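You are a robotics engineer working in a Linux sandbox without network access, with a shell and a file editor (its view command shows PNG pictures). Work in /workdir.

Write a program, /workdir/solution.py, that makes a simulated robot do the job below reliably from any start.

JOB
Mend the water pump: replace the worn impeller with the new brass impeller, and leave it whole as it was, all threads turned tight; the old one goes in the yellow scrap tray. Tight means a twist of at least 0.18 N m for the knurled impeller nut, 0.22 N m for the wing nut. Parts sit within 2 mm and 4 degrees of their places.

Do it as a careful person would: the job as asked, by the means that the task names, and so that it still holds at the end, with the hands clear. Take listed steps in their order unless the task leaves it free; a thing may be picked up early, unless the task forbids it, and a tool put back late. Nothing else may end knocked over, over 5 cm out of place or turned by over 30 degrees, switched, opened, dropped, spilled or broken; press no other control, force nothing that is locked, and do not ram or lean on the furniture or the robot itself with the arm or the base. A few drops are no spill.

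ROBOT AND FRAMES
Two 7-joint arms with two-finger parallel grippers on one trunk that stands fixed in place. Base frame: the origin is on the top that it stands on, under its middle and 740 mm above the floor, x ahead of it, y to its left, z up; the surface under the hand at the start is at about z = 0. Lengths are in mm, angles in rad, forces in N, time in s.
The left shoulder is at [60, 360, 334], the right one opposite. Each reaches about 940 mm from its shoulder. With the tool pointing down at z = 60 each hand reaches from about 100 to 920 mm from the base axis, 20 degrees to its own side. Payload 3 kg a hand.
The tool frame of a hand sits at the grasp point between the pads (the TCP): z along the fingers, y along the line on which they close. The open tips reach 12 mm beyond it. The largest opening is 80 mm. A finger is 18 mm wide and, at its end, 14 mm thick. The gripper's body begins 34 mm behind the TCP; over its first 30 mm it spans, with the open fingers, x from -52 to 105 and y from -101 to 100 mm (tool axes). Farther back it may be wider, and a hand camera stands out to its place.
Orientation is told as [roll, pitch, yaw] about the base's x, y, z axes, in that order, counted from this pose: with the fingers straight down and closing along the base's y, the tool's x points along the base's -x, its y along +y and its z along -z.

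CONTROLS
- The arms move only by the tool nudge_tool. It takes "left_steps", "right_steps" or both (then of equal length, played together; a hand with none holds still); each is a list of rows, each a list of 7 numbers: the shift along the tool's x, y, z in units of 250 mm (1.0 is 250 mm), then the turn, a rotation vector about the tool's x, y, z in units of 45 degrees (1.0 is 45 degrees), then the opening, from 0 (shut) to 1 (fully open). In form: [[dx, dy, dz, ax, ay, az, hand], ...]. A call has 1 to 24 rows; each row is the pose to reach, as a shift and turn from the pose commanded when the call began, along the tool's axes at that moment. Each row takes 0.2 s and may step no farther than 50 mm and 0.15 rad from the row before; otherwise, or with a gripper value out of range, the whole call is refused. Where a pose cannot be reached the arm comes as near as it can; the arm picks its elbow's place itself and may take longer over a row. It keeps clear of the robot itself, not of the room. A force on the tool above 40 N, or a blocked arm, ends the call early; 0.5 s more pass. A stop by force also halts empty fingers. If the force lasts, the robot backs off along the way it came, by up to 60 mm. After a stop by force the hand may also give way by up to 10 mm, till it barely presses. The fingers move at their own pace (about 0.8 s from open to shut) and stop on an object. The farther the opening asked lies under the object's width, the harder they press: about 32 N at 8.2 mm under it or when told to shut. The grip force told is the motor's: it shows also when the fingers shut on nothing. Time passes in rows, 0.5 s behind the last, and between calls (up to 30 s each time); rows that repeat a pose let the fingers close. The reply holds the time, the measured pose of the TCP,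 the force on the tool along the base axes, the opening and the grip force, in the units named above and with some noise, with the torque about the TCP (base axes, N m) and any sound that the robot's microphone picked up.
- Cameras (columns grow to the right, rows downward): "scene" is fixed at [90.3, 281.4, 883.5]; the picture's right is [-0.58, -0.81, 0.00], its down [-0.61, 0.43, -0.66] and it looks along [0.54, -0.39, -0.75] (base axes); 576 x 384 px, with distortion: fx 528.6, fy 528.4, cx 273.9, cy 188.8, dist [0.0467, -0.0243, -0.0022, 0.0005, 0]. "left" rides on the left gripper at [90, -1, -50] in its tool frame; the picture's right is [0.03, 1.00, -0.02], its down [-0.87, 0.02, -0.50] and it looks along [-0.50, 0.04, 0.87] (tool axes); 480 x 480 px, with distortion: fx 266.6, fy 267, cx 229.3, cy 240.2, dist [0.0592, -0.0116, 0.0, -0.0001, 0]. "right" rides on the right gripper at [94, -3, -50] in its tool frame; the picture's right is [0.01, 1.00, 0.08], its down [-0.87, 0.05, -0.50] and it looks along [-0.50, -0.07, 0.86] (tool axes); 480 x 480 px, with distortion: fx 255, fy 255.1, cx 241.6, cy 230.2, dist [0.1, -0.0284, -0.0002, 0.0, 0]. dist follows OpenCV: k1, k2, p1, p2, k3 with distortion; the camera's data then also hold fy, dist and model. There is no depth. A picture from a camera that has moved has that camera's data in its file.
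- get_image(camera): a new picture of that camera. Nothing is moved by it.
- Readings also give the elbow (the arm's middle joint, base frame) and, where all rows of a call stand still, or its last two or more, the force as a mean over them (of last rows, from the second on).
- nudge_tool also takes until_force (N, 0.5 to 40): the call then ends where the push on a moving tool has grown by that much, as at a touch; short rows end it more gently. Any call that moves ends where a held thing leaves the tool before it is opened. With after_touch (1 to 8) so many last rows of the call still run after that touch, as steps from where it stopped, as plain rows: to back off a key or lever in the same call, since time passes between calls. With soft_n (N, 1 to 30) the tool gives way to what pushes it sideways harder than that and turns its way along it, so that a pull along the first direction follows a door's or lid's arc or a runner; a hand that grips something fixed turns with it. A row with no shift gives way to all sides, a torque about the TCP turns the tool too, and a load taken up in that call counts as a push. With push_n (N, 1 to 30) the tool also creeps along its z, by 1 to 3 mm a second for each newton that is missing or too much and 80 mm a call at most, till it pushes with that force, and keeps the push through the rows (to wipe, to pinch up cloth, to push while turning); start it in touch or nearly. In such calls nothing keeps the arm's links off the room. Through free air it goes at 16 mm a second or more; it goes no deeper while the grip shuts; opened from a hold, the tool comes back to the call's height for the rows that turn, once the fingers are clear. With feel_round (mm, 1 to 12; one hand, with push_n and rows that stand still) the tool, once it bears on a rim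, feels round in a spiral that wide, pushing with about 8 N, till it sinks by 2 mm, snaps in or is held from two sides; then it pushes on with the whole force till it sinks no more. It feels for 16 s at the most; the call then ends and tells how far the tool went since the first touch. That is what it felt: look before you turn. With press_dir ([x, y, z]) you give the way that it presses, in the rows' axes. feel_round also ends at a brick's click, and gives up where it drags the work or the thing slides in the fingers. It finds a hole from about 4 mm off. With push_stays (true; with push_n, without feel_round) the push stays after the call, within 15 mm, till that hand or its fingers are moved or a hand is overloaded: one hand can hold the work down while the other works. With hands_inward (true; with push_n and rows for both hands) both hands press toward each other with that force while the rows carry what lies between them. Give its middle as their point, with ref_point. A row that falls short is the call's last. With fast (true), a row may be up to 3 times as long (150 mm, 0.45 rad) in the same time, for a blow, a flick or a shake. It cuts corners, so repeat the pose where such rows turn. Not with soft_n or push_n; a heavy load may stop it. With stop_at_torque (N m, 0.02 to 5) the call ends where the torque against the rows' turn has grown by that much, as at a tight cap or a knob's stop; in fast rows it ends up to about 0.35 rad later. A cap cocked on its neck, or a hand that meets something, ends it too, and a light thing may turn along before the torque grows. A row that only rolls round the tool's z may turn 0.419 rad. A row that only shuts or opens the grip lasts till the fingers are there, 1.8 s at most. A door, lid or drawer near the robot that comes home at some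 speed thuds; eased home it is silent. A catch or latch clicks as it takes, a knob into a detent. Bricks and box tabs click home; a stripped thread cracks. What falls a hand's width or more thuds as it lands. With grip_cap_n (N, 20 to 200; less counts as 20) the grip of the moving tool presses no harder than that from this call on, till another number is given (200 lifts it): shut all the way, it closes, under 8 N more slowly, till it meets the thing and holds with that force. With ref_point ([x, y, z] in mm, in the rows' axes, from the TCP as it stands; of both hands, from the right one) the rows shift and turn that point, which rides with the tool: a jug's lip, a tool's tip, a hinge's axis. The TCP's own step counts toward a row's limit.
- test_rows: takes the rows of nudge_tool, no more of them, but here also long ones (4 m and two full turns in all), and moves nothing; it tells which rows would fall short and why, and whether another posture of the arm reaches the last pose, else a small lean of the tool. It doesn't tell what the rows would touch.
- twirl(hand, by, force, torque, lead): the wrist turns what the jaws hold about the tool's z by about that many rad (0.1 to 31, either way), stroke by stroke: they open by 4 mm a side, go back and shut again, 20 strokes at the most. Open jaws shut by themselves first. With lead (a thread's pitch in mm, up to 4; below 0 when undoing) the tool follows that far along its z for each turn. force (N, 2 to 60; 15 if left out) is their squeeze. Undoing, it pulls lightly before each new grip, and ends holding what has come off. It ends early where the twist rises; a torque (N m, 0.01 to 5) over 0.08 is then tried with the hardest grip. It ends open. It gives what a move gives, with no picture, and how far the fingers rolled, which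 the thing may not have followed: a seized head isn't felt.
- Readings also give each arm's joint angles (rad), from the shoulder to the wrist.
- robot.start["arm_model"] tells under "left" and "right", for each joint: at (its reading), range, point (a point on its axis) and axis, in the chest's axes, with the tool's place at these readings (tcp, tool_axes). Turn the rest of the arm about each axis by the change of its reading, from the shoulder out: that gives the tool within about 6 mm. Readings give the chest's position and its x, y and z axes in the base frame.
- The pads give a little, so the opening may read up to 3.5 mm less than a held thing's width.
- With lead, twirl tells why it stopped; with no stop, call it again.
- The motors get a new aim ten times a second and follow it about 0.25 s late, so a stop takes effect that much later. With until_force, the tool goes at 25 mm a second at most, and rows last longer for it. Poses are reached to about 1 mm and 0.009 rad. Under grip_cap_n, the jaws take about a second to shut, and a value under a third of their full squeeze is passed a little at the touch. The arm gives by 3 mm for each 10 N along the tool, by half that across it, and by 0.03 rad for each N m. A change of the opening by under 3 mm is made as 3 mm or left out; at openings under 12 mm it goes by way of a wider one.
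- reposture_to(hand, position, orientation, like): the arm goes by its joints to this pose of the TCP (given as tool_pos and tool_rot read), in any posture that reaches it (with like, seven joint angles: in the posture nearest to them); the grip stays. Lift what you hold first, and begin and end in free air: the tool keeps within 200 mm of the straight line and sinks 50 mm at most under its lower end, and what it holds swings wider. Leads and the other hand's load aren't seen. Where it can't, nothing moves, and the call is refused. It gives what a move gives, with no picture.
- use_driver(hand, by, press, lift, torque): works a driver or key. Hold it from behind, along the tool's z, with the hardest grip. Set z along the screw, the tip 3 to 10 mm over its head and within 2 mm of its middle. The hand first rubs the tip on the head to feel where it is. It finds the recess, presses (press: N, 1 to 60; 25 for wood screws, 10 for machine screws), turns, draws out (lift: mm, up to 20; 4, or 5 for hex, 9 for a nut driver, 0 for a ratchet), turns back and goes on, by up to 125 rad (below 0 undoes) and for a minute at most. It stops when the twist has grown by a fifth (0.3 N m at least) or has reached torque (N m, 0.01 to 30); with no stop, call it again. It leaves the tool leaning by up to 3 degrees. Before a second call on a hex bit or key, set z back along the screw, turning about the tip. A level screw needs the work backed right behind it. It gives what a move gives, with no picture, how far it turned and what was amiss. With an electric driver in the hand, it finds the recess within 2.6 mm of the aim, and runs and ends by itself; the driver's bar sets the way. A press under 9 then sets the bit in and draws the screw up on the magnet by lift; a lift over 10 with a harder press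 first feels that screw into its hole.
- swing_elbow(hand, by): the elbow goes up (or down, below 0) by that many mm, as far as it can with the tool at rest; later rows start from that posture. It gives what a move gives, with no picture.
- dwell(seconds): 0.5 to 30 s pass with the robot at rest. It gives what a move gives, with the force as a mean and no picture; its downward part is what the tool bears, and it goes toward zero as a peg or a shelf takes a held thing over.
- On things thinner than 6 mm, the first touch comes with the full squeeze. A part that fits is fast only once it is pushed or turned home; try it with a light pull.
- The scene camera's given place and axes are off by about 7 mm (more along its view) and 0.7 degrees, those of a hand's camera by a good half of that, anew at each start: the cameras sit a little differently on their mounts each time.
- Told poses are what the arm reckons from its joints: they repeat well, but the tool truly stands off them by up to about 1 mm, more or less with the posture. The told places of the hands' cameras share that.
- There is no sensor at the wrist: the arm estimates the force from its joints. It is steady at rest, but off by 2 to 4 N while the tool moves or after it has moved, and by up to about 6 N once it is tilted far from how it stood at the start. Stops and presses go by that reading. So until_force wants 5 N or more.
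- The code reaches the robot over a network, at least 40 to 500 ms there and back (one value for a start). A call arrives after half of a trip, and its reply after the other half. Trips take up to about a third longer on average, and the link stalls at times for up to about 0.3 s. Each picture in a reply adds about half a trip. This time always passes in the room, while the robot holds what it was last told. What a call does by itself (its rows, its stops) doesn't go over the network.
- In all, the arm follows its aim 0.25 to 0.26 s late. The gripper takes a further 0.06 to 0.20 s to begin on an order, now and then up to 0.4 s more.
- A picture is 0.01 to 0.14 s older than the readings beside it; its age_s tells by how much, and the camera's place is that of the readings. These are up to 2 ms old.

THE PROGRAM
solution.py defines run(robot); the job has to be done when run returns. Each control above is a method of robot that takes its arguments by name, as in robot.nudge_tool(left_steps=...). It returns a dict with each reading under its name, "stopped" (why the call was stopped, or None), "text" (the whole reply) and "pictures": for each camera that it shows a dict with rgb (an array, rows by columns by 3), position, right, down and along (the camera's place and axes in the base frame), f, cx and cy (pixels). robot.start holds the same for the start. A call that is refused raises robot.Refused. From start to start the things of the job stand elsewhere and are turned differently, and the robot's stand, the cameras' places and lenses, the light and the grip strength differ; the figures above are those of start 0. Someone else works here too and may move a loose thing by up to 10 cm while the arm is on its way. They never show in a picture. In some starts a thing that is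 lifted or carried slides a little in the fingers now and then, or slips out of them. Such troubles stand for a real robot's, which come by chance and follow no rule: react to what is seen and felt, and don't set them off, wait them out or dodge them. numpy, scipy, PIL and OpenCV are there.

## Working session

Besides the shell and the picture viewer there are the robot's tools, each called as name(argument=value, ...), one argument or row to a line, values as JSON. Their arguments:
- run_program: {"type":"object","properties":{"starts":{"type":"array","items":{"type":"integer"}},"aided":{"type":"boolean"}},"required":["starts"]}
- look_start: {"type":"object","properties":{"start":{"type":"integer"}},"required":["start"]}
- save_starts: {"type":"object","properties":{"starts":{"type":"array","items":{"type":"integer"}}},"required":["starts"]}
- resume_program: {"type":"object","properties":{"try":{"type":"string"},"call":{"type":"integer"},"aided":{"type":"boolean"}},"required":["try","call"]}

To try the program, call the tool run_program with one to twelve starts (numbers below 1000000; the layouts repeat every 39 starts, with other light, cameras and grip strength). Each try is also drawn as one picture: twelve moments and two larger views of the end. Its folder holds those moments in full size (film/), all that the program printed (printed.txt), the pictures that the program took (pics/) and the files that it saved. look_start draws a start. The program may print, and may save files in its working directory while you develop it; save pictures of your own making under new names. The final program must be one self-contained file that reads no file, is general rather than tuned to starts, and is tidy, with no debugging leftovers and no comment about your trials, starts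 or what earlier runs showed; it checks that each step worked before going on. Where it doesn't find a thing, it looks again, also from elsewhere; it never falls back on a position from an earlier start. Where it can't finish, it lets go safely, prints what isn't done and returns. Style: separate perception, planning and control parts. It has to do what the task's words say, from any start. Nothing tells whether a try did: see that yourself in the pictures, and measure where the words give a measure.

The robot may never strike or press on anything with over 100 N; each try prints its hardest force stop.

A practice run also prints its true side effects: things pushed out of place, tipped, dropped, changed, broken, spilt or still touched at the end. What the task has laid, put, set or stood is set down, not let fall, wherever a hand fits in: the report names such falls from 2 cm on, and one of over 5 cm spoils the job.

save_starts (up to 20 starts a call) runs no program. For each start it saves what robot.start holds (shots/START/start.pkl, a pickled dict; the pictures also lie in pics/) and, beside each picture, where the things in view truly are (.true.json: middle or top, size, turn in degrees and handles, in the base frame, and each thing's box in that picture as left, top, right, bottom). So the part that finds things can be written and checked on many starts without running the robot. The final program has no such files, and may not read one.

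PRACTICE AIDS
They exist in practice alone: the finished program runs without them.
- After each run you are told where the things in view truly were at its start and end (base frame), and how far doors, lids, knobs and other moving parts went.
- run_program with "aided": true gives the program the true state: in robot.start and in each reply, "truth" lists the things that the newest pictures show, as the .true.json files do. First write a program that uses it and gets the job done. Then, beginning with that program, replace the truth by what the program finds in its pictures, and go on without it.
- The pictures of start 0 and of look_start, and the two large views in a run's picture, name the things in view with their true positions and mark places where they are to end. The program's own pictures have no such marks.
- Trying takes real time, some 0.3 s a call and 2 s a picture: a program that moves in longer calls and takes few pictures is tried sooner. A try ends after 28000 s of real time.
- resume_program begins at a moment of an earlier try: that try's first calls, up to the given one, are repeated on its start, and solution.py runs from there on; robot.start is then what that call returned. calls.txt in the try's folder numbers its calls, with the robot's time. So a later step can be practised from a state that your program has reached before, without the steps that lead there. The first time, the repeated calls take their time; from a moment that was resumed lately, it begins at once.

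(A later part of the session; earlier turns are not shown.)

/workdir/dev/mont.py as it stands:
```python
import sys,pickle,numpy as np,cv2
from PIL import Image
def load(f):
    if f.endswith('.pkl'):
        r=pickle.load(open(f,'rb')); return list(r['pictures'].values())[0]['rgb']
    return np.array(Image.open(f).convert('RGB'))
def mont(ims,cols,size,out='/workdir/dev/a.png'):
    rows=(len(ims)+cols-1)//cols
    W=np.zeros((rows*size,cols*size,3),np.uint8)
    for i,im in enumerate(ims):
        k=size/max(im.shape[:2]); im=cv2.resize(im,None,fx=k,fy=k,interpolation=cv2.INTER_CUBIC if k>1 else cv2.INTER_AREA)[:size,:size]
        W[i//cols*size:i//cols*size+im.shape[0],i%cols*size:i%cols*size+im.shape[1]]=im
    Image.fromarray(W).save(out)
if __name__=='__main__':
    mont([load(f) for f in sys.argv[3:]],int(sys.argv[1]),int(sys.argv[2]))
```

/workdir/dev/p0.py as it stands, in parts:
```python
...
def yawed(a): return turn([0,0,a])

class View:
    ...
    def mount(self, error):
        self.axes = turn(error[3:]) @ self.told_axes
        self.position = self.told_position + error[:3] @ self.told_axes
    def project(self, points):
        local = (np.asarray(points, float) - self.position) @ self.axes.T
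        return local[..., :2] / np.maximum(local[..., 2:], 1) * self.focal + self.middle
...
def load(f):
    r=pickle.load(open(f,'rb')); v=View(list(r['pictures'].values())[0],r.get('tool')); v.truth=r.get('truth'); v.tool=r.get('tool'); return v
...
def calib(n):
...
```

View /workdir/dev/a.png

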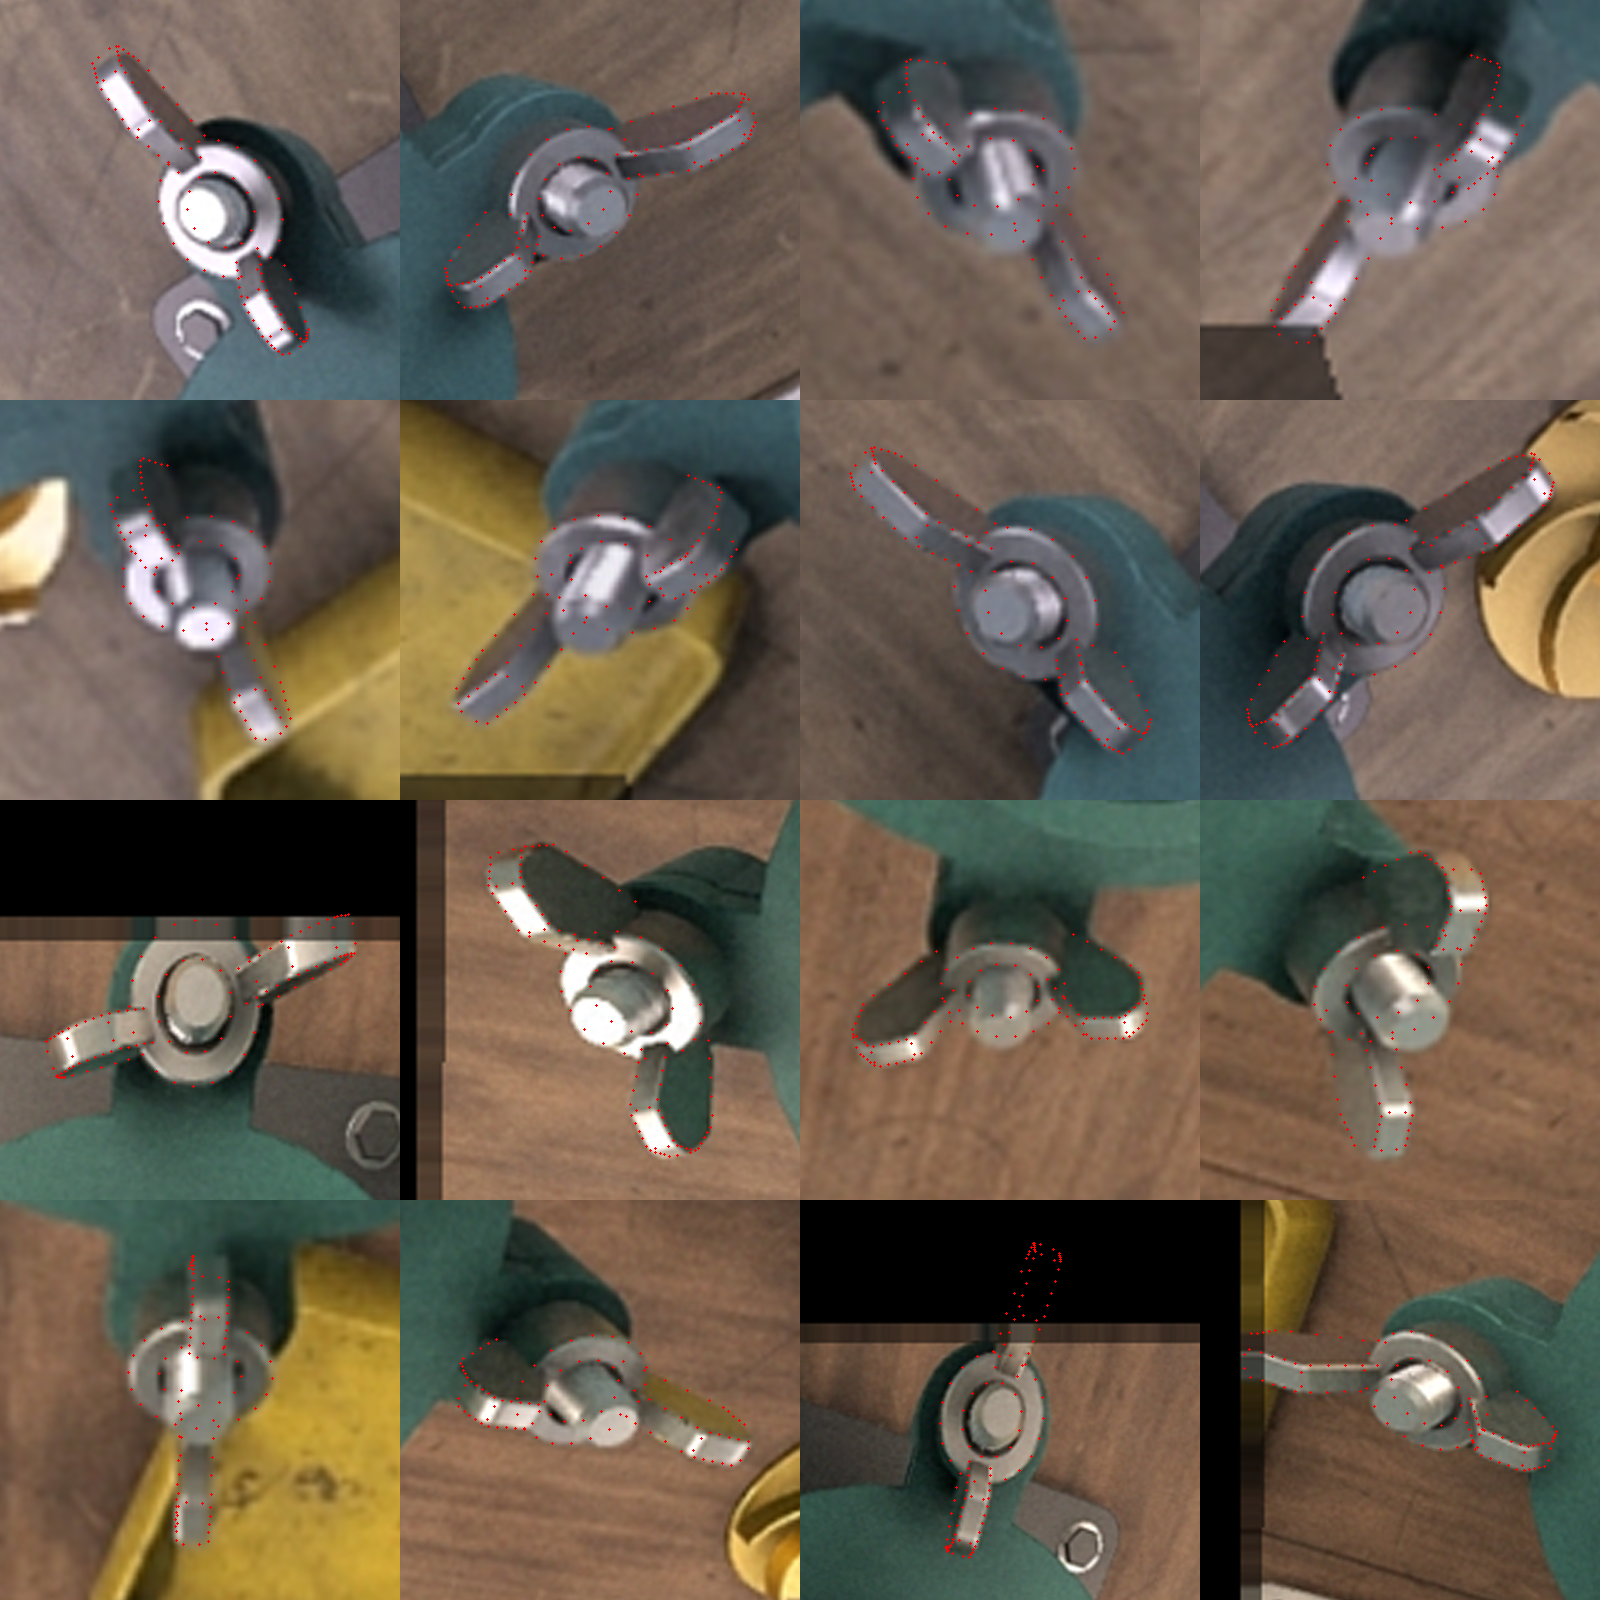

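```bash
cd /workdir/dev && cat > t_table.py <<'E'
from p0 import *
import itertools,warnings
warnings.simplefilter('ignore')
ims=[]
for n in (0,1,5,8,12):
    vs,p=calib(n); s=p[10]; z0=p[8]-181.9*s; cell=2.5
    g=np.arange(-500,500,cell); X,Y=np.meshgrid(g+p[6]-100,g+p[7],indexing='ij'); G=np.dstack([X,Y,0*X+z0])
    O=[];V=[];H=[]
    for v in vs:
        px=v.project(G).astype(np.float32)
        o=cv2.remap(cv2.GaussianBlur(v.tone,(0,0),.7),px[...,0],px[...,1],cv2.INTER_LINEAR); val=cv2.remap(v.valid,px[...,0],px[...,1],cv2.INTER_NEAREST)>0
        O.append(o);V.append(val)
    O=np.array(O);V=np.array(V)
    r=np.hypot(X-p[6],Y-p[7]); ringm=(r>115*s)&(r<150*s)
    wood=np.median(O[V&ringm],axis=0)
    D=O-wood; lum=D.mean(-1); chroma=np.linalg.norm(D-lum[...,None],axis=-1)
    W=V&(np.abs(lum)<.35)&(chroma<.12)
    bl=lambda a,k: cv2.GaussianBlur(a.astype(np.float32),(0,0),k)
    W=np.array([cv2.erode(w.astype(np.uint8),np.ones((3,3)))>0 for w in W])
    H=[(l-bl(l*w,3)/(bl(w,3)+1e-3))*w for l,w in zip(lum,W)]
    H=[h/np.sqrt(bl(h*h,4)/(bl(w,4)+1e-3)+1e-5) for h,w in zip(H,W)]
    S=sum(H); Q=sum(h*h for h in H); N=W.sum(0)
    ncc=bl(S*S-Q,5)/(bl(Q*np.maximum(N-1,0),5)+.5)
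    col=np.nanmedian(np.where(V[...,None],O,np.nan),axis=0); col=np.nan_to_num(np.exp(col)-25).clip(0,255).astype(np.uint8)
    ims+=[col,cv2.applyColorMap((N*25).astype(np.uint8),cv2.COLORMAP_JET)[...,::-1],cv2.applyColorMap((ncc.clip(0,1)*255*(N>0)).astype(np.uint8),cv2.COLORMAP_JET)[...,::-1]]
ims=[np.ascontiguousarray(ims[3*i+j][::-1,::-1]) for j in range(3) for i in range(5)]
mont(ims,5,400)
E
time python3 t_table.py
```

```text
real	0m3.602s
user	0m3.705s
sys	0m0.271s
```

View /workdir/dev/a.png

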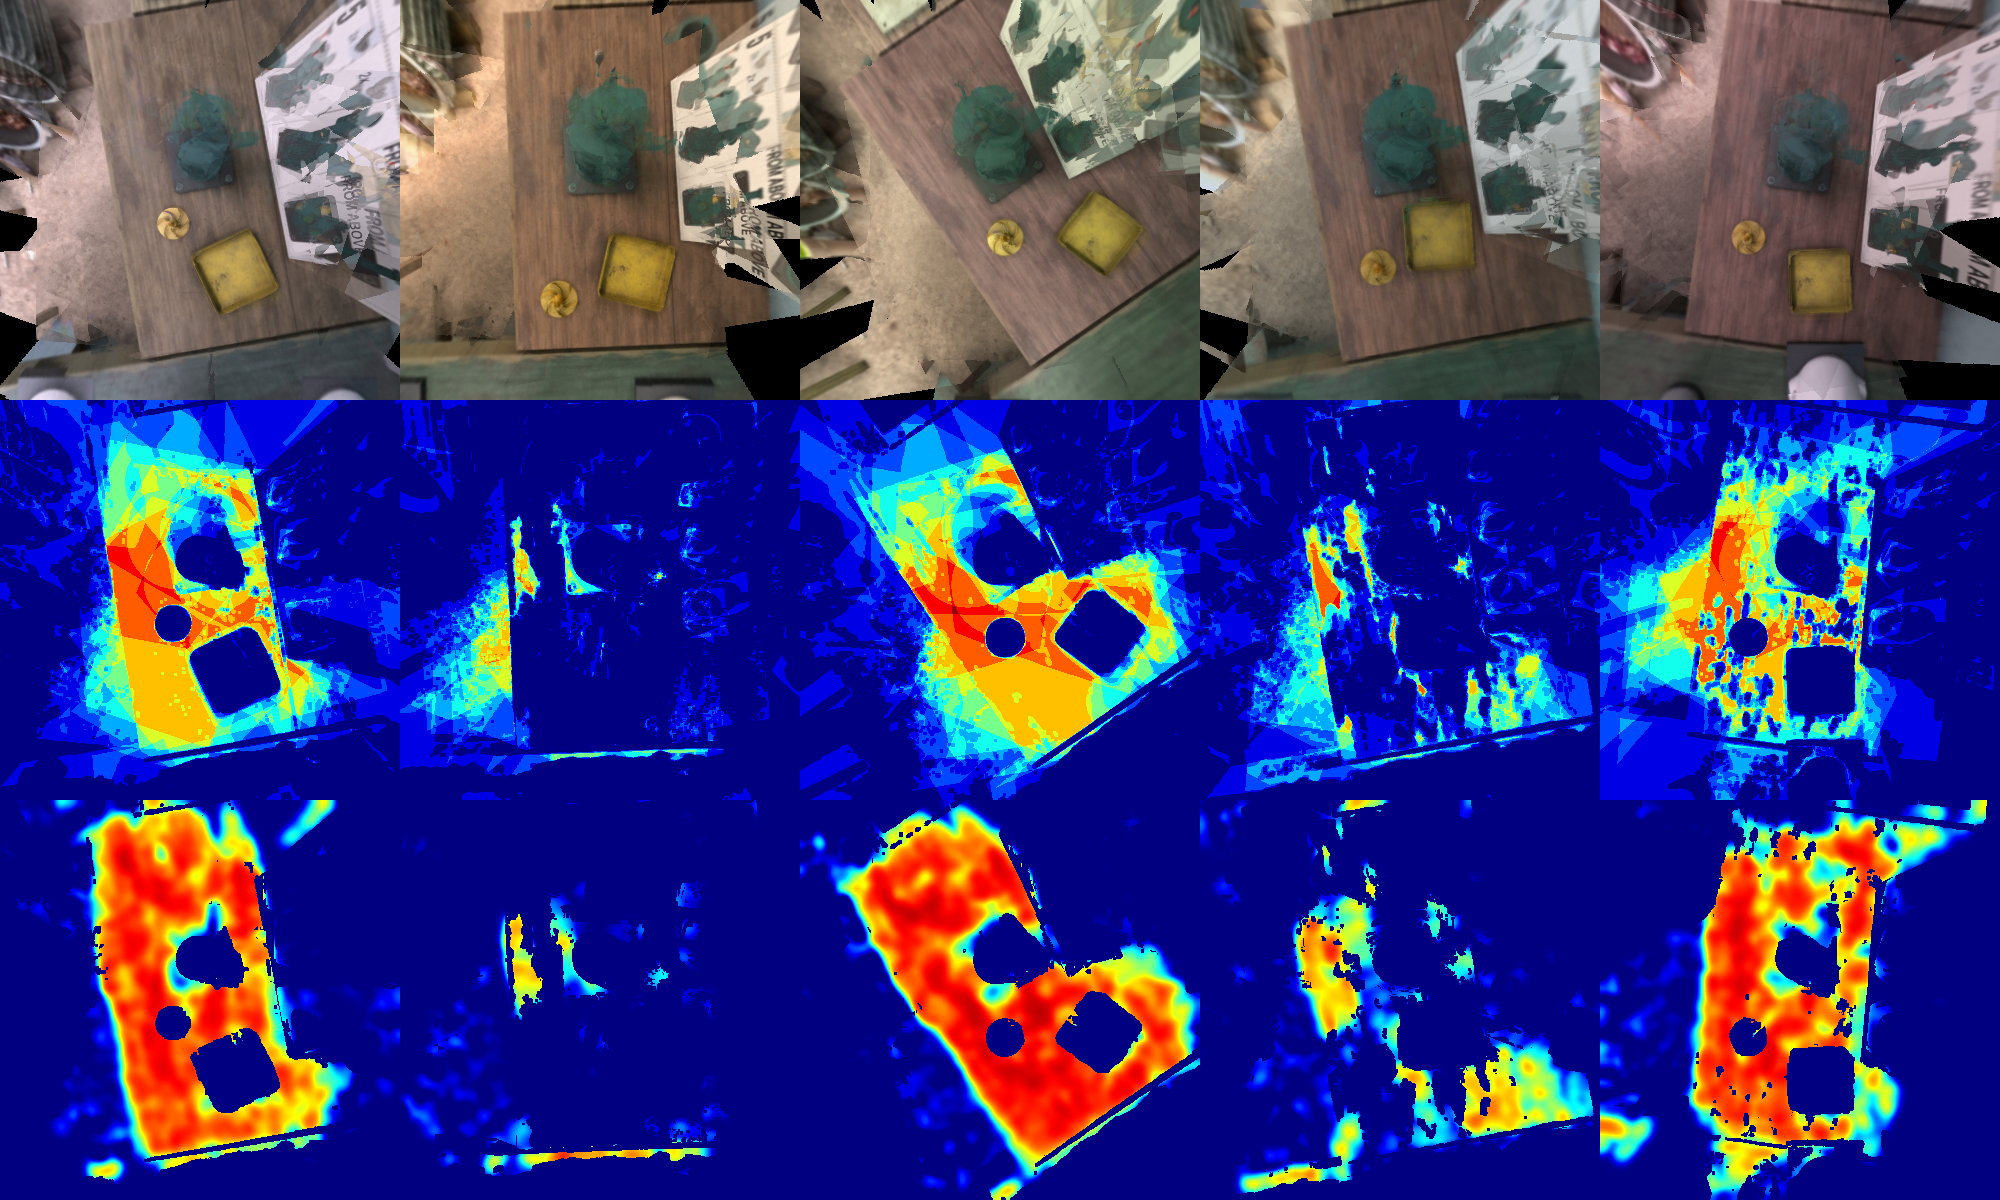

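```bash
cd /workdir && python3 dev/mont.py 4 480 runs/010_start0/f{0,1,2,3,4,5,6,7}.pkl runs/011_start0/g{1,3,4,5}.pkl runs/012_start0/h{0,1,2,3}.pkl
```

```text
(no output)
```

View /workdir/dev/a.png

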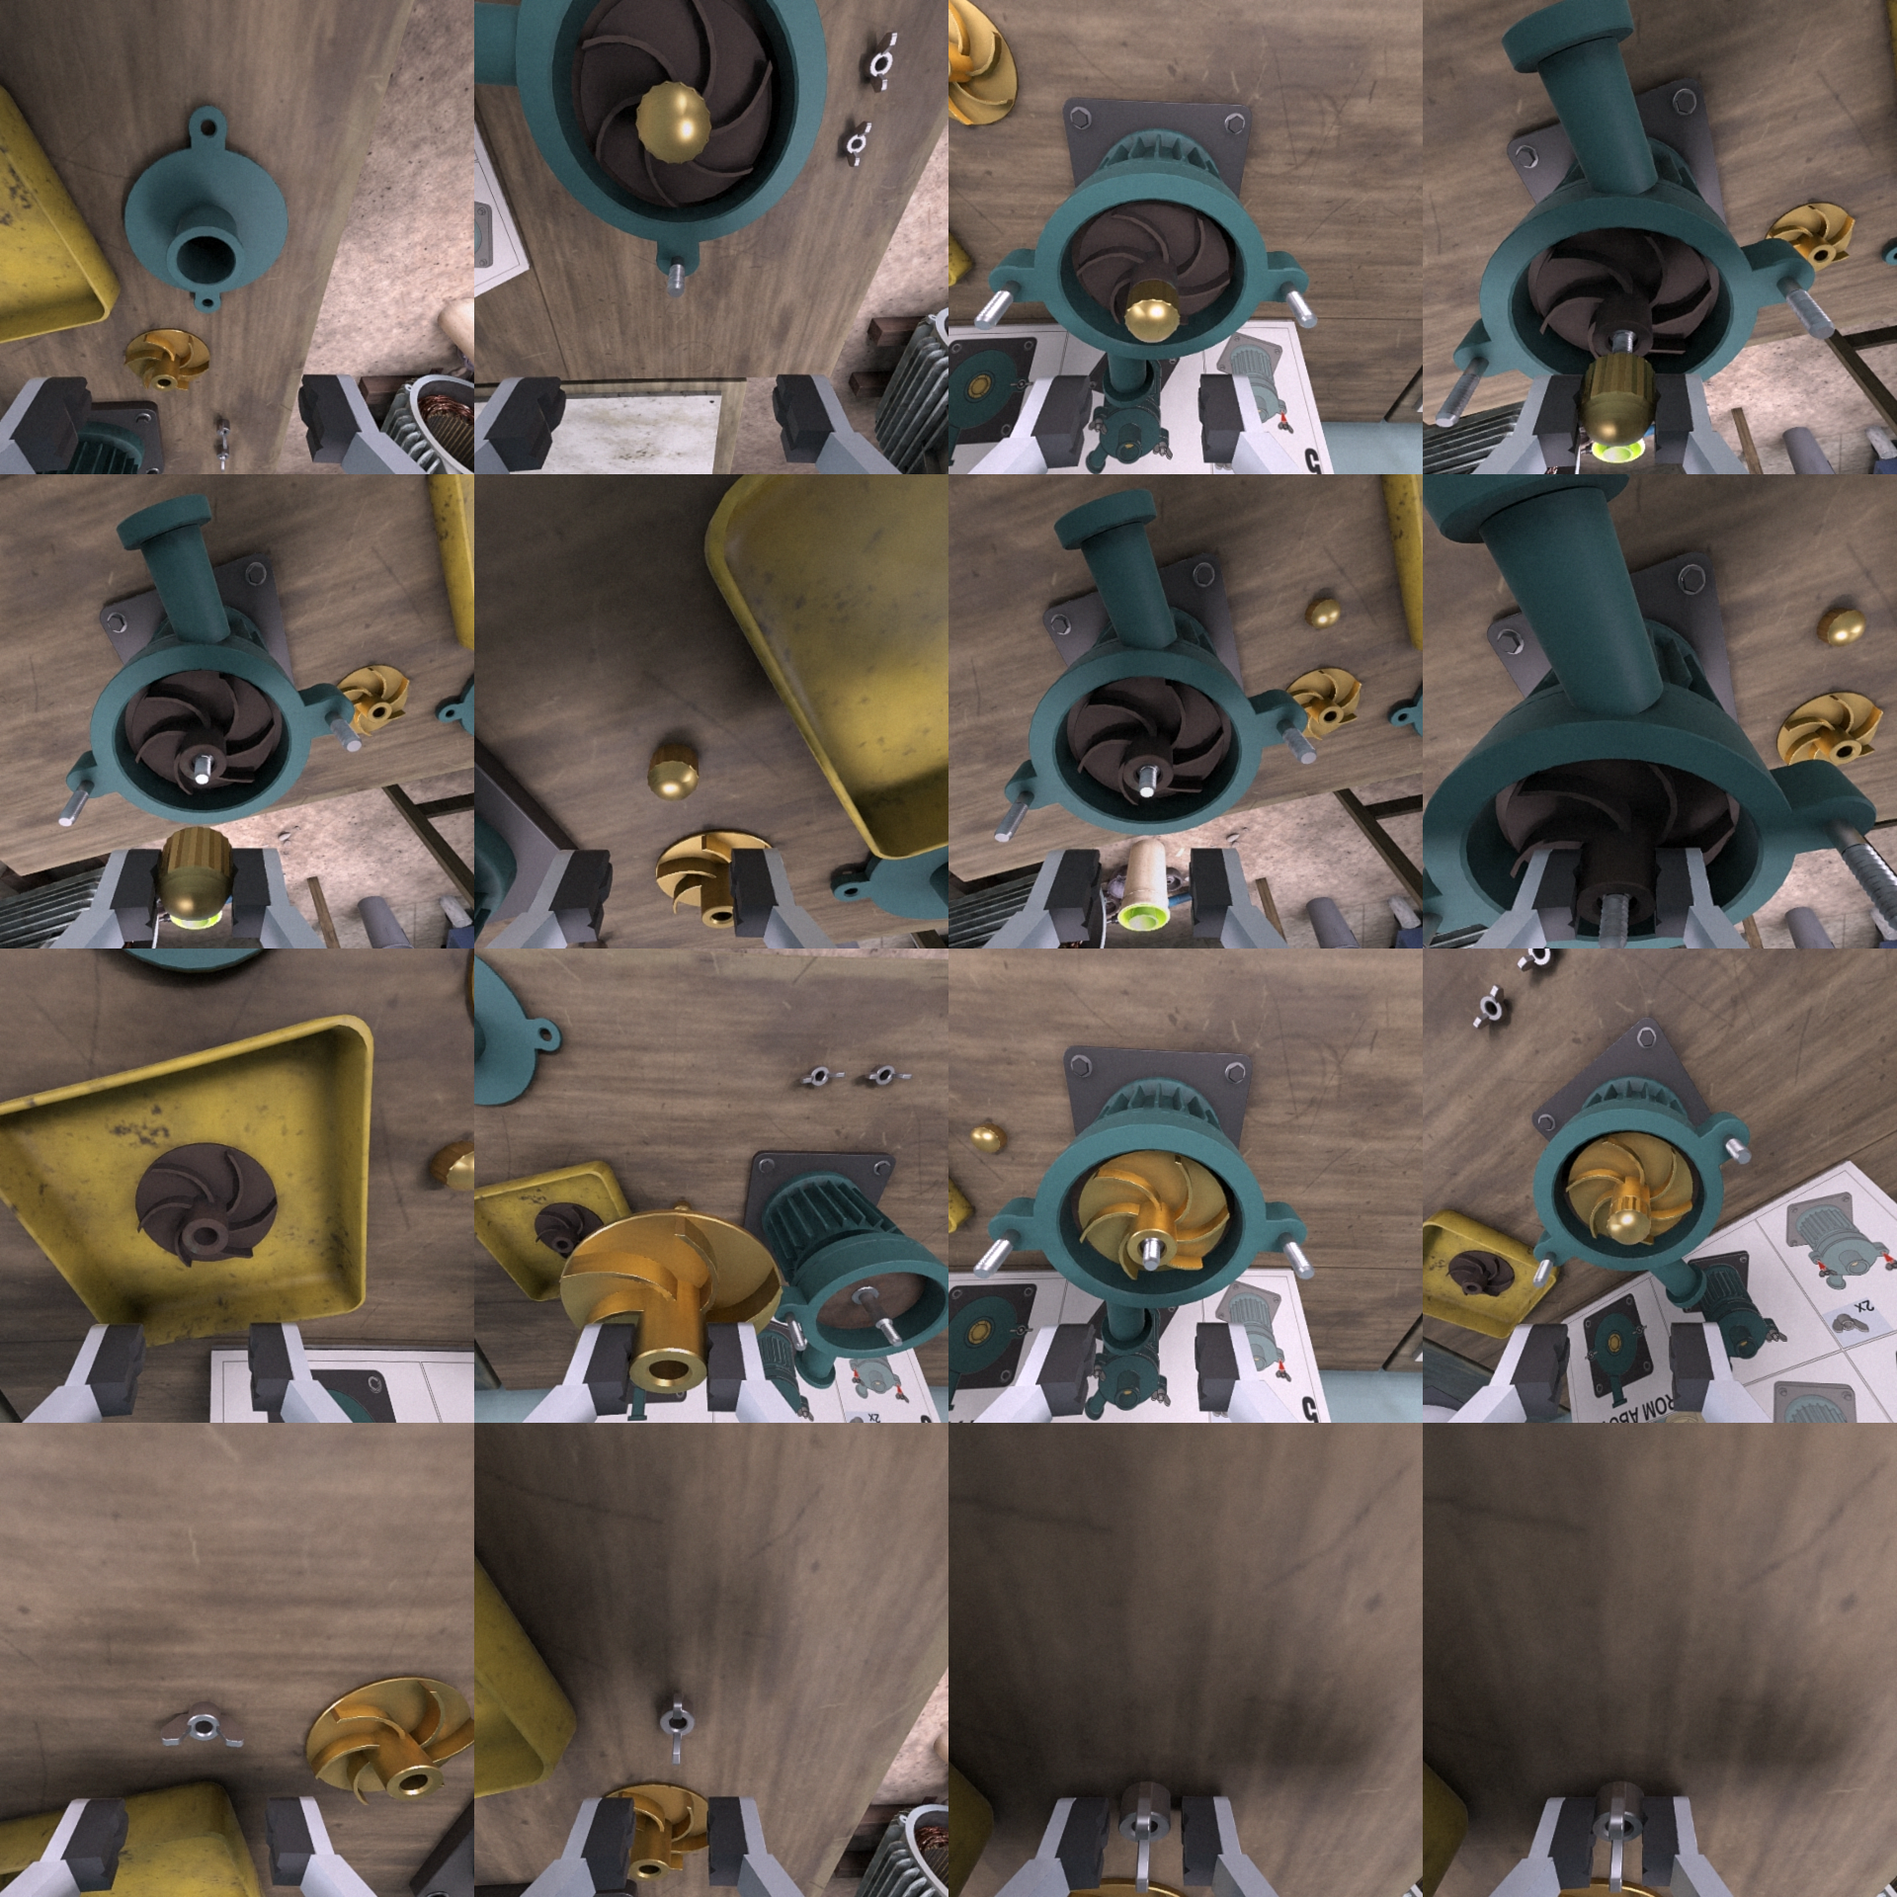

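```bash
cd /workdir/dev && cat > t_parts.py <<'E'
from p0 import *
np.set_printoptions(suppress=True,precision=2,linewidth=200)
vs,p=calib(0); s=p[10]; z0=p[8]-181.9*s
def L(f):
    v=load('../runs/'+f+'.pkl'); v.mount(p[:6]); return v
def ortho(v,c,z,half,yaw=0,n=640):
    g=np.linspace(-half,half,n); X,Y=np.meshgrid(g,-g); P=np.dstack([X,Y,0*X])@yawed(yaw).T+[c[0],c[1],z]
    px=v.project(P).astype(np.float32); im=cv2.remap(v.rgb,px[...,0],px[...,1],cv2.INTER_CUBIC)
    for a in np.arange(-100,101,10):
        for b in np.arange(-100,101,10):
            cv2.circle(im,(int((a/half+1)*n/2),int((b/half+1)*n/2)),1,(255,0,0),-1)
    return im
def T(v,n): return [t for t in v.truth if n in t['name']][0]
ims=[]
v=L('010_start0/f0'); t=T(v,'cover'); print(t); ims.append(ortho(v,t['centre'],t['foot_top_z'][1]-36.8,85,np.radians(t['yaw'])))
v=L('010_start0/f1'); t=T(v,'worn'); print(t); ims.append(ortho(v,t['centre'],122+12,50,np.radians(t['yaw'])))
import os
print(os.listdir('../runs/003_start0'))
def crop(v,c,h):
    u=v.project(np.array(c)); M=np.array([[320/h,0,320-u[0]*320/h],[0,320/h,320-u[1]*320/h]]); return cv2.warpAffine(v.rgb,M,(640,640),flags=cv2.INTER_CUBIC)
v=L('010_start0/f5'); ims.append(crop(v,T(v,'knurled')['centre'],50))
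v=L('010_start0/f4'); ims.append(crop(v,T(v,'knurled')['centre'],70))
v=L('011_start0/g3'); ims.append(crop(v,T(v,'new')['centre'],125))
v=L('012_start0/h0'); ims.append(crop(v,T(v,'wing')['centre'],50))
mont(ims,3,640)
E
time python3 t_parts.py
```

```text
{'name': 'pump inlet cover', 'centre': [396.0, 72.0, 23.0], 'size': [156.0, 113.0, 46.0], 'yaw': -170.0, 'tilt': 0, 'foot_top_z': [0.0, 46.0]}
{'name': 'worn impeller', 'centre': [705.0, -5.0, 135.0], 'size': [81.0, 81.0, 26.0], 'yaw': -170.0, 'tilt': 0, 'foot_top_z': [122.0, 148.0]}
['film', 'calls.txt', 'solution.py', 'a8.pkl', 'a2.pkl', 'a3.pkl', 'a4.pkl', 'a1.pkl', 'a7.pkl', 'printed.txt', 'a6.pkl', 'a0.pkl', 'pics', 'a5.pkl', 'film.png']
real	0m1.404s
user	0m1.545s
sys	0m0.079s
```

View /workdir/dev/a.png

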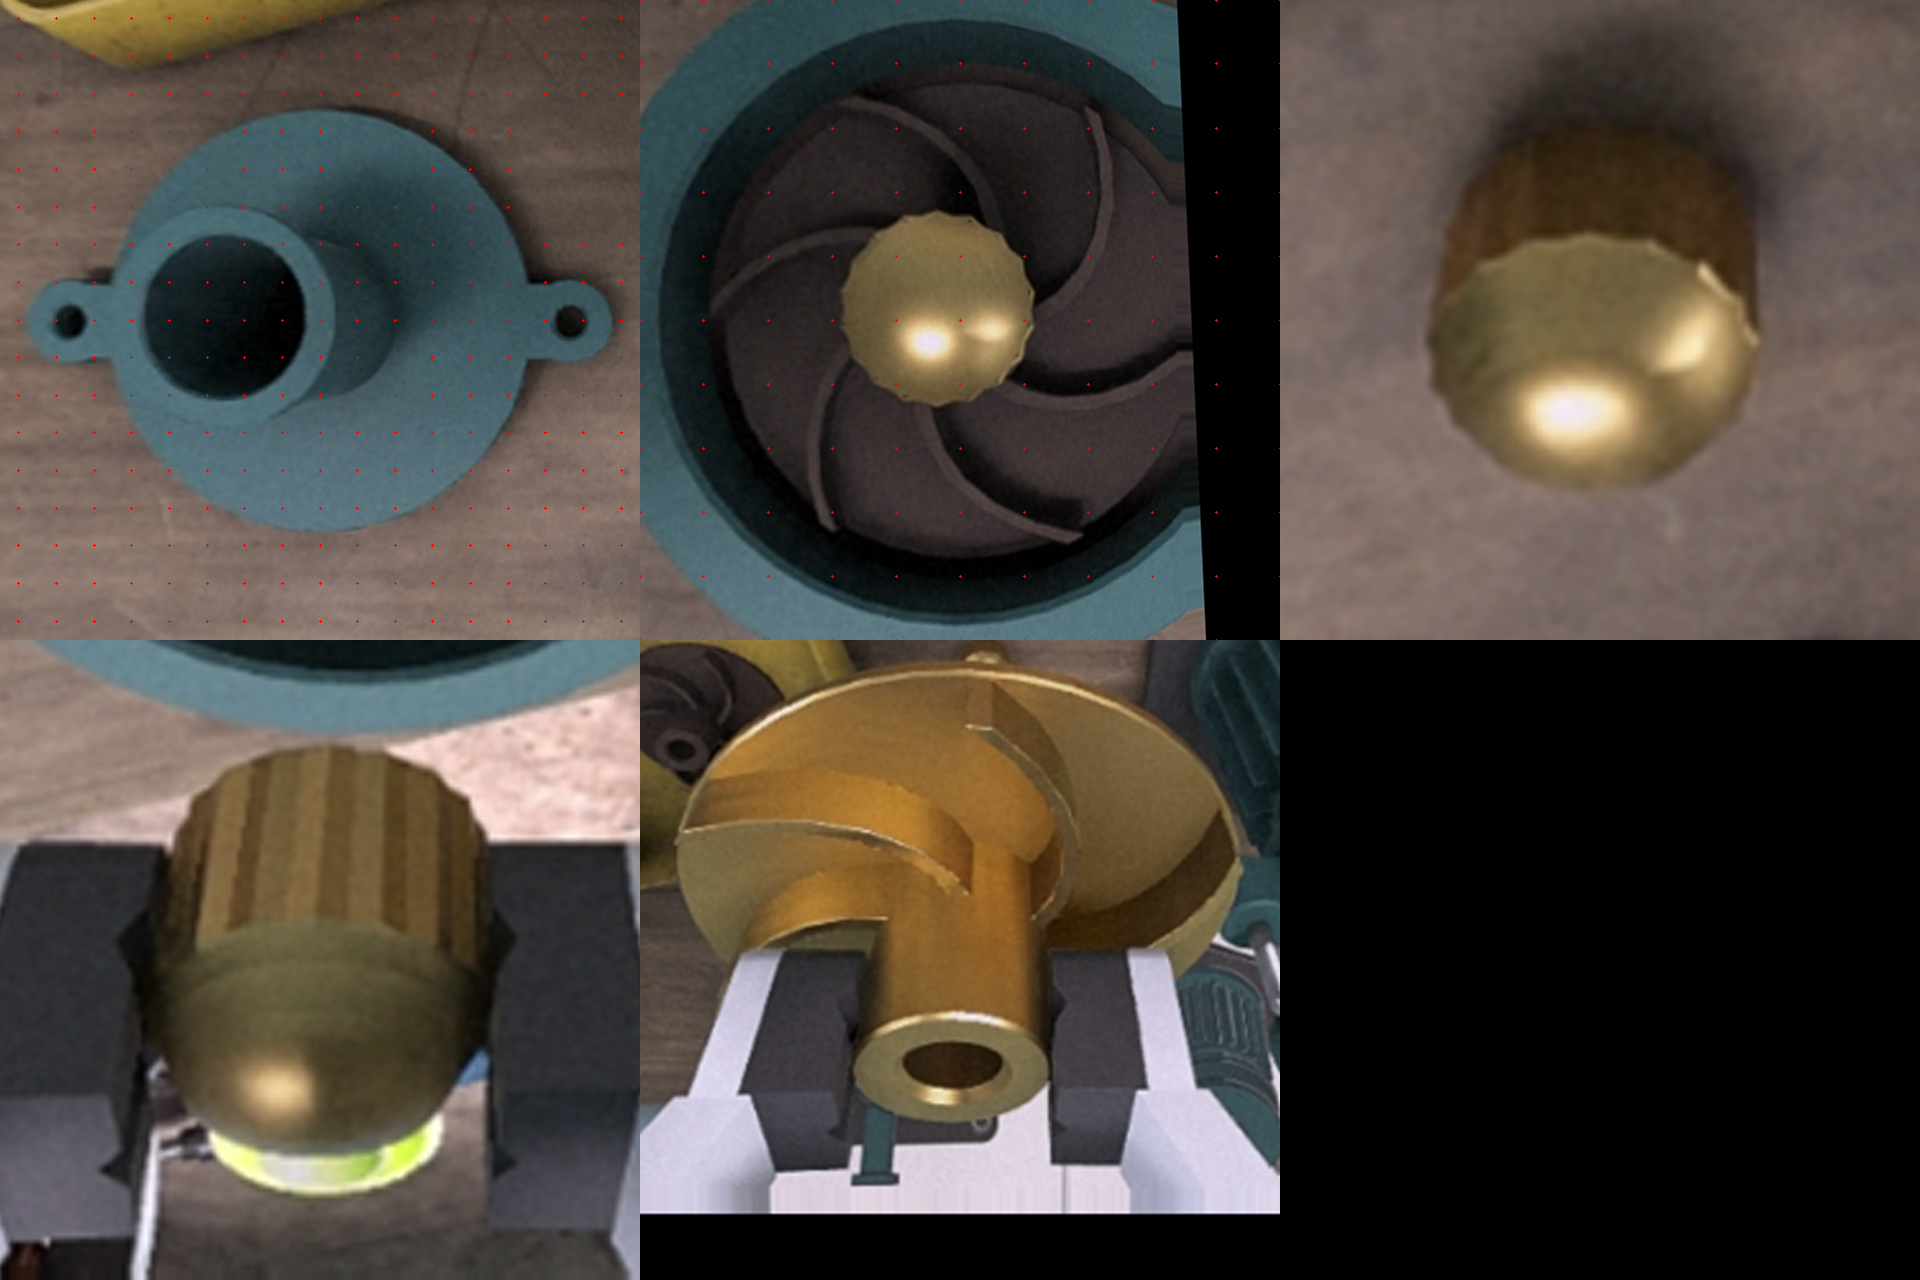

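```bash
cd /workdir && python3 - <<'E'
import pickle,numpy as np
for n in (0,5,32):
    r=pickle.load(open(f'shots/{n}/start.pkl','rb'))
    print({k:v for k,v in r.items() if k.startswith('chest')}, r['arm_model']['right'] if n==0 else str(r['arm_model']['right'])[:260])
E
cut -c1-230 runs/011_start0/printed.txt | head -70
```

```text
{'chest position': [0.0, -0.2, 334.1], 'chest axes': [[1.0, 0.0, 0.0], [0.0, 1.0, 0.0], [0.0, 0.0, 1.0]]} {'at': [0.17209, -0.06528, 0.10228, 2.04832, 0.0082, 1.15768, 0.27018], 'range': [[-2.86234, 2.86234], [-1.72788, 1.72788], [-2.86234, 2.86234], [0.10472, 3.03687], [-2.86234, 2.86234], [-0.57596, 3.12414], [-3.64774, 2.07694]], 'point': [[60.0, -360.0, 0.0], [60.0, -360.0, 0.0], [39.7, -363.5, 315.4], [118.9, -341.2, 320.7], [489.6, -237.6, 242.3], [489.6, -237.6, 242.3], [574.4, -213.9, 135.3]], 'axis': [[0.0, 0.0, 1.0], [-0.1712, 0.9852, 0.0], [-0.0643, -0.0112, 0.9979], [-0.2706, 0.9627, -0.0067], [0.8826, 0.2453, -0.4011], [-0.2674, 0.9636, 0.0009], [0.0002, 0.001, -1.0]], 'slides': [False, False, False, False, False, False, False], 'tcp': [574.4, -213.8, 35.3], 'tool_axes': [[-1.0, -0.0005, -0.0002], [-0.0005, 1.0, 0.001], [0.0002, 0.001, -1.0]]}
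{'chest position': [-0.0, -0.1, 334.0], 'chest axes': [[1.0, -0.0003, 0.0], [0.0003, 1.0, 0.0], [0.0, 0.0, 1.0]]} {'at': [0.55589, 0.16354, 0.08604, 1.62071, -0.01484, 1.35804, 0.64438], 'range': [[-2.86234, 2.86234], [-1.72788, 1.72788], [-2.86234, 2.86234], [0.10472, 3.03687], [-2.86234, 2.86234], [-0.57596, 3.12414], [-3.64774, 2.07694]], 'point': [[60.0, -360.0, 0.0],
{'chest position': [-0.1, 0.1, 333.9], 'chest axes': [[1.0, 0.0, 0.0], [0.0, 1.0, 0.0], [0.0, 0.0, 1.0]]} {'at': [0.0562, -0.77475, 0.08709, 2.55795, 0.0569, 1.35647, 0.1042], 'range': [[-2.86234, 2.86234], [-1.72788, 1.72788], [-2.86234, 2.86234], [0.10472, 3.03687], [-2.86234, 2.86234], [-0.57596, 3.12414], [-3.64774, 2.07694]], 'point': [[60.0, -360.0, 0.0], [6
tray t 480.8 [431.4, -86.5, 28.5] [-0.003, -0.002, -1.397] F [-1.2, -1.7, -2.5] M [0.24, -0.26, -0.11] w 22.7 32.1 ['stopped in row 1 (left hand): the force on the tool changed by as much as was asked; the commanded pose now li']
new t 490.7 [545.1, 60.5, 26.4] [0.0, -0.002, -1.398] F [1.0, 0.8, 0.0] M [-0.11, 0.16, 0.08] w 23.1 31.7 []
(1, 0) t 498.3 [705.4, -5.3, 149.4] [-0.002, -0.002, -1.398] F [-1.1, 1.1, -0.9] M [-0.07, -0.13, -0.07] w 23.1 32.1 ['stopped in row 2 (left hand): the force on the tool changed by as much as was asked; the commanded pose now li'
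([705.0, -5.0, 135.0], 94.0, 0)
(0, 2) t 503.3 [705.3, -4.6, 149.5] [-0.002, -0.002, -1.4] F [-1.2, -2.8, -1.3] M [0.15, -0.17, 0.04] w 23.1 32.1 ['stopped in row 2 (left hand): the force on the tool changed by as much as was asked; the commanded pose now li']
([705.0, -5.0, 135.0], 93.0, 0)
(-3, 0) t 507.4 [703.1, -3.5, 171.9] [0.004, 0.0, -1.396] F [1.7, 0.1, -4.0] M [0.03, -0.04, -0.22] w 23.1 31.9 ['stopped in row 2 (left hand): the force on the tool changed by as much as was asked; the commanded pose now li']
([703.0, -4.0, 158.0], 91.0, 4)
feel t 511.8 [704.8, -4.0, 149.1] [-0.002, -0.004, -1.396] F [0.5, 1.2, -1.6] M [0.04, 0.1, -0.07] w 22.7 31.5 ['the left tool went since the first touch: [1.5, -0.9, -22.1]', 'stopped in row 3 (left hand): it sank and bears again
([705.0, -5.0, 135.0], 86.0, 0)
nut t 525.7 [557.3, -32.1, 14.5] [0.0, -0.007, 1.402] F [1.0, 0.3, -0.2] M [-0.02, 0.09, -0.01] w 22.7 31.7 ['stops so far: 1, the hardest at 182 N']
(1, 0) t 530.5 [568.6, -31.9, 50.1] [0.023, -0.04, 1.286] F [-1.4, -0.2, -0.9] M [0.05, -0.09, -0.12] w 22.7 31.4 ['stops so far: 4, the hardest at 182 N', 'stopped in row 1 (left hand): the force on the tool changed by as much as
([568.0, -32.0, 45.0], -11.0, 2)
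(0, 1) t 534.9 [705.0, -2.3, 173.8] [0.023, -0.038, 1.286] F [0.0, -0.9, -0.8] M [0.19, -0.01, 0.03] w 22.7 31.7 ['stops so far: 4, the hardest at 182 N']
([704.0, -3.0, 168.0], -11.0, 2)
(0, -1.5) t 538.2 [704.8, -5.2, 173.0] [0.025, -0.038, 1.286] F [-1.3, -0.8, -0.9] M [0.21, -0.26, -0.09] w 22.7 32.6 ['stops so far: 4, the hardest at 182 N']
([704.0, -6.0, 168.0], -11.0, 2)
(-2.5, 0) t 541.6 [703.3, -3.7, 173.8] [0.023, -0.038, 1.286] F [0.1, -0.3, 0.9] M [0.06, 0.05, -0.02] w 22.7 32.0 ['stops so far: 4, the hardest at 182 N']
([703.0, -4.0, 168.0], -11.0, 2)
feel t 547.6 [705.5, -3.7, 171.4] [0.019, -0.037, 1.302] F [-0.4, 0.5, 0.5] M [-0.05, -0.14, 0.0] w 21.2 31.9 ['the left tool went since the first touch: [2.3, 0.1, -2.2]', 'stops so far: 4, the hardest at 182 N', 'stopped in row 
([705.0, -5.0, 166.0], 8.0, 0)
turn t 552.4 [703.6, -4.1, 170.3] [0.0, -0.002, 2.665] F [-5.5, 2.5, 0.5] M [0.15, 0.11, -0.19] w 21.2 32.0 ['stops so far: 4, the hardest at 182 N']
([705.0, -5.0, 165.0], 86.0, 0)
turn t 561.7 [705.0, -4.9, 169.4] [-0.004, 0.0, 2.675] F [-0.3, -0.2, 0.8] M [0.04, -0.1, -0.14] w 22.3 32.4 ['stops so far: 4, the hardest at 182 N']
([705.0, -5.0, 164.0], -174.0, 0)
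turn t 569.7 [704.8, -4.5, 168.4] [0.0, -0.001, 2.67] F [-4.3, 3.9, -0.2] M [-0.13, 0.04, -0.09] w 22.7 31.8 ['stops so far: 4, the hardest at 182 N']
([705.0, -5.0, 163.0], -73.0, 0)
turn t 578.7 [705.1, -4.9, 168.1] [-0.001, 0.002, 2.674] F [0.1, -0.7, -2.1] M [0.09, -0.1, -0.14] w 21.2 31.8 ['stops so far: 4, the hardest at 182 N']
([705.0, -5.0, 162.0], 40.0, 0)
turn t 586.0 [704.8, -4.7, 167.1] [0.0, -0.001, 2.674] F [0.4, -1.0, -1.0] M [0.13, 0.01, -0.15] w 22.3 32.5 ['stops so far: 4, the hardest at 182 N']
([705.0, -5.0, 161.0], 141.0, 0)
turn t 593.8 [704.9, -5.0, 166.0] [-0.002, 0.0, 2.669] F [1.7, 0.2, -0.8] M [0.08, 0.07, -0.16] w 22.7 31.9 ['stops so far: 4, the hardest at 182 N']
([705.0, -5.0, 161.0], -118.0, 0)
turn t 602.7 [705.3, -4.8, 165.9] [0.0, 0.0, 2.67] F [-1.1, -0.3, -0.3] M [0.03, -0.09, -0.16] w 21.2 32.5 ['stops so far: 4, the hardest at 182 N']
([705.0, -5.0, 160.0], -6.0, 0)
turn t 610.5 [704.7, -4.9, 165.1] [-0.001, 0.002, 2.672] F [0.2, -0.5, -1.3] M [0.06, 0.03, -0.19] w 21.8 31.7 ['stops so far: 4, the hardest at 182 N']
([705.0, -5.0, 159.0], 94.0, 0)
turn t 618.5 [704.8, -4.6, 163.7] [-0.004, 0.004, 2.67] F [-0.5, 0.4, -1.2] M [0.0, -0.04, -0.03] w 22.7 32.0 ['stops so far: 4, the hardest at 182 N']
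([705.0, -5.0, 158.0], -165.0, 0)
turn t 625.2 [705.2, -5.6, 163.7] [0.002, 0.006, -1.618] F [0.9, 0.2, -1.6] M [0.07, 0.07, -0.11] w 21.4 32.1 ['stops so far: 4, the hardest at 182 N', 'stopped in row 8 (left hand): the torque grew by the amount asked; the comman
([705.0, -5.0, 158.0], 63.0, 0)
more t 627.0 [705.2, -5.1, 163.7] [0.0, 0.005, -1.758] F [0.4, -1.1, -0.7] M [0.13, -0.08, 0.18] w 21.8 32.1 ['stops so far: 4, the hardest at 182 N']
open t 628.3 [705.2, -5.1, 163.6] [0.0, 0.005, -1.768] F [-0.3, -0.2, -0.5] M [0.15, -0.02, -0.1] w 30.9 0.0 ['stops so far: 4, the hardest at 182 N']
([705.0, -5.0, 158.0], 63.0, 0)
more t 631.5 [704.9, -5.0, 163.9] [0.0, 0.007, -1.906] F [-1.0, 1.8, -0.2] M [-0.1, -0.17, 0.15] w 22.5 31.7 ['stops so far: 4, the hardest at 182 N']
open t 633.4 [704.9, -5.0, 163.8] [0.0, 0.005, -1.918] F [0.8, 1.3, -1.4] M [0.0, 0.05, -0.05] w 31.5 0.1 ['stops so far: 4, the hardest at 182 N']
([705.0, -5.0, 158.0], 63.0, 0)
more t 636.7 [704.8, -5.1, 163.9] [0.0, 0.007, -2.063] F [-0.6, 0.1, -1.3] M [0.12, -0.02, 0.05] w 22.7 32.0 ['stops so far: 4, the hardest at 182 N']
open t 638.1 [704.8, -5.1, 163.8] [0.0, 0.007, -2.065] F [0.0, -0.3, -2.3] M [0.11, -0.04, -0.12] w 30.7 0.1 ['stops so far: 4, the hardest at 182 N']
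([705.0, -5.0, 158.0], 63.0, 0)
cover t 652.4 [395.9, 72.1, 40.8] [0.0, 0.0, 0.176] F [-1.9, 0.0, -1.4] M [0.08, -0.22, 0.0] w 0.0 22.5 ['stops so far: 4, the hardest at 182 N']
(1, 0) t 660.8 [705.5, -4.5, 179.8] [0.0, 0.0, 0.176] F [-1.0, 0.2, -1.0] M [0.05, -0.09, -0.02] w 0.0 21.6 ['stops so far: 4, the hardest at 182 N', 'stopped in row 1 (left hand): the force on the tool changed by as much as was a
([353.0, 106.0, 23.0], -169.0, 0)
(0, 2) t 665.2 [705.7, -2.1, 179.8] [0.0, 0.0, 0.176] F [0.3, -0.5, -0.2] M [0.15, 0.07, -0.1] w 0.0 22.6 ['stops so far: 4, the hardest at 182 N', 'stopped in row 1 (left hand): the force on the tool changed by as much as was ask
([353.0, 106.0, 23.0], -169.0, 0)
(-3, 0) t 669.7 [701.9, -4.9, 179.6] [0.0, 0.0, 0.178] F [-1.4, 0.4, 1.8] M [0.03, -0.2, -0.15] w 0.0 22.5 ['stops so far: 4, the hardest at 182 N', 'stopped in row 1 (left hand): the force on the tool changed by as much as was as
([353.0, 106.0, 23.0], -169.0, 0)
feel t 683.5 [692.9, -7.9, 179.3] [-0.004, -0.005, 0.166] F [-0.3, -0.6, 4.4] M [0.2, -0.02, -0.05] w 0.0 22.7 ['the left tool went since the first touch: [-8.9, -3.1, -0.4]', 'stops so far: 4, the hardest at 182 N']
([353.0, 106.0, 23.0], -169.0, 0)
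```

```bash
cd /workdir
grep -n "fork\|stroke" -A12 runs/009_start8/solution.py | sed -n 1,60p
```

```text
(no output)
```

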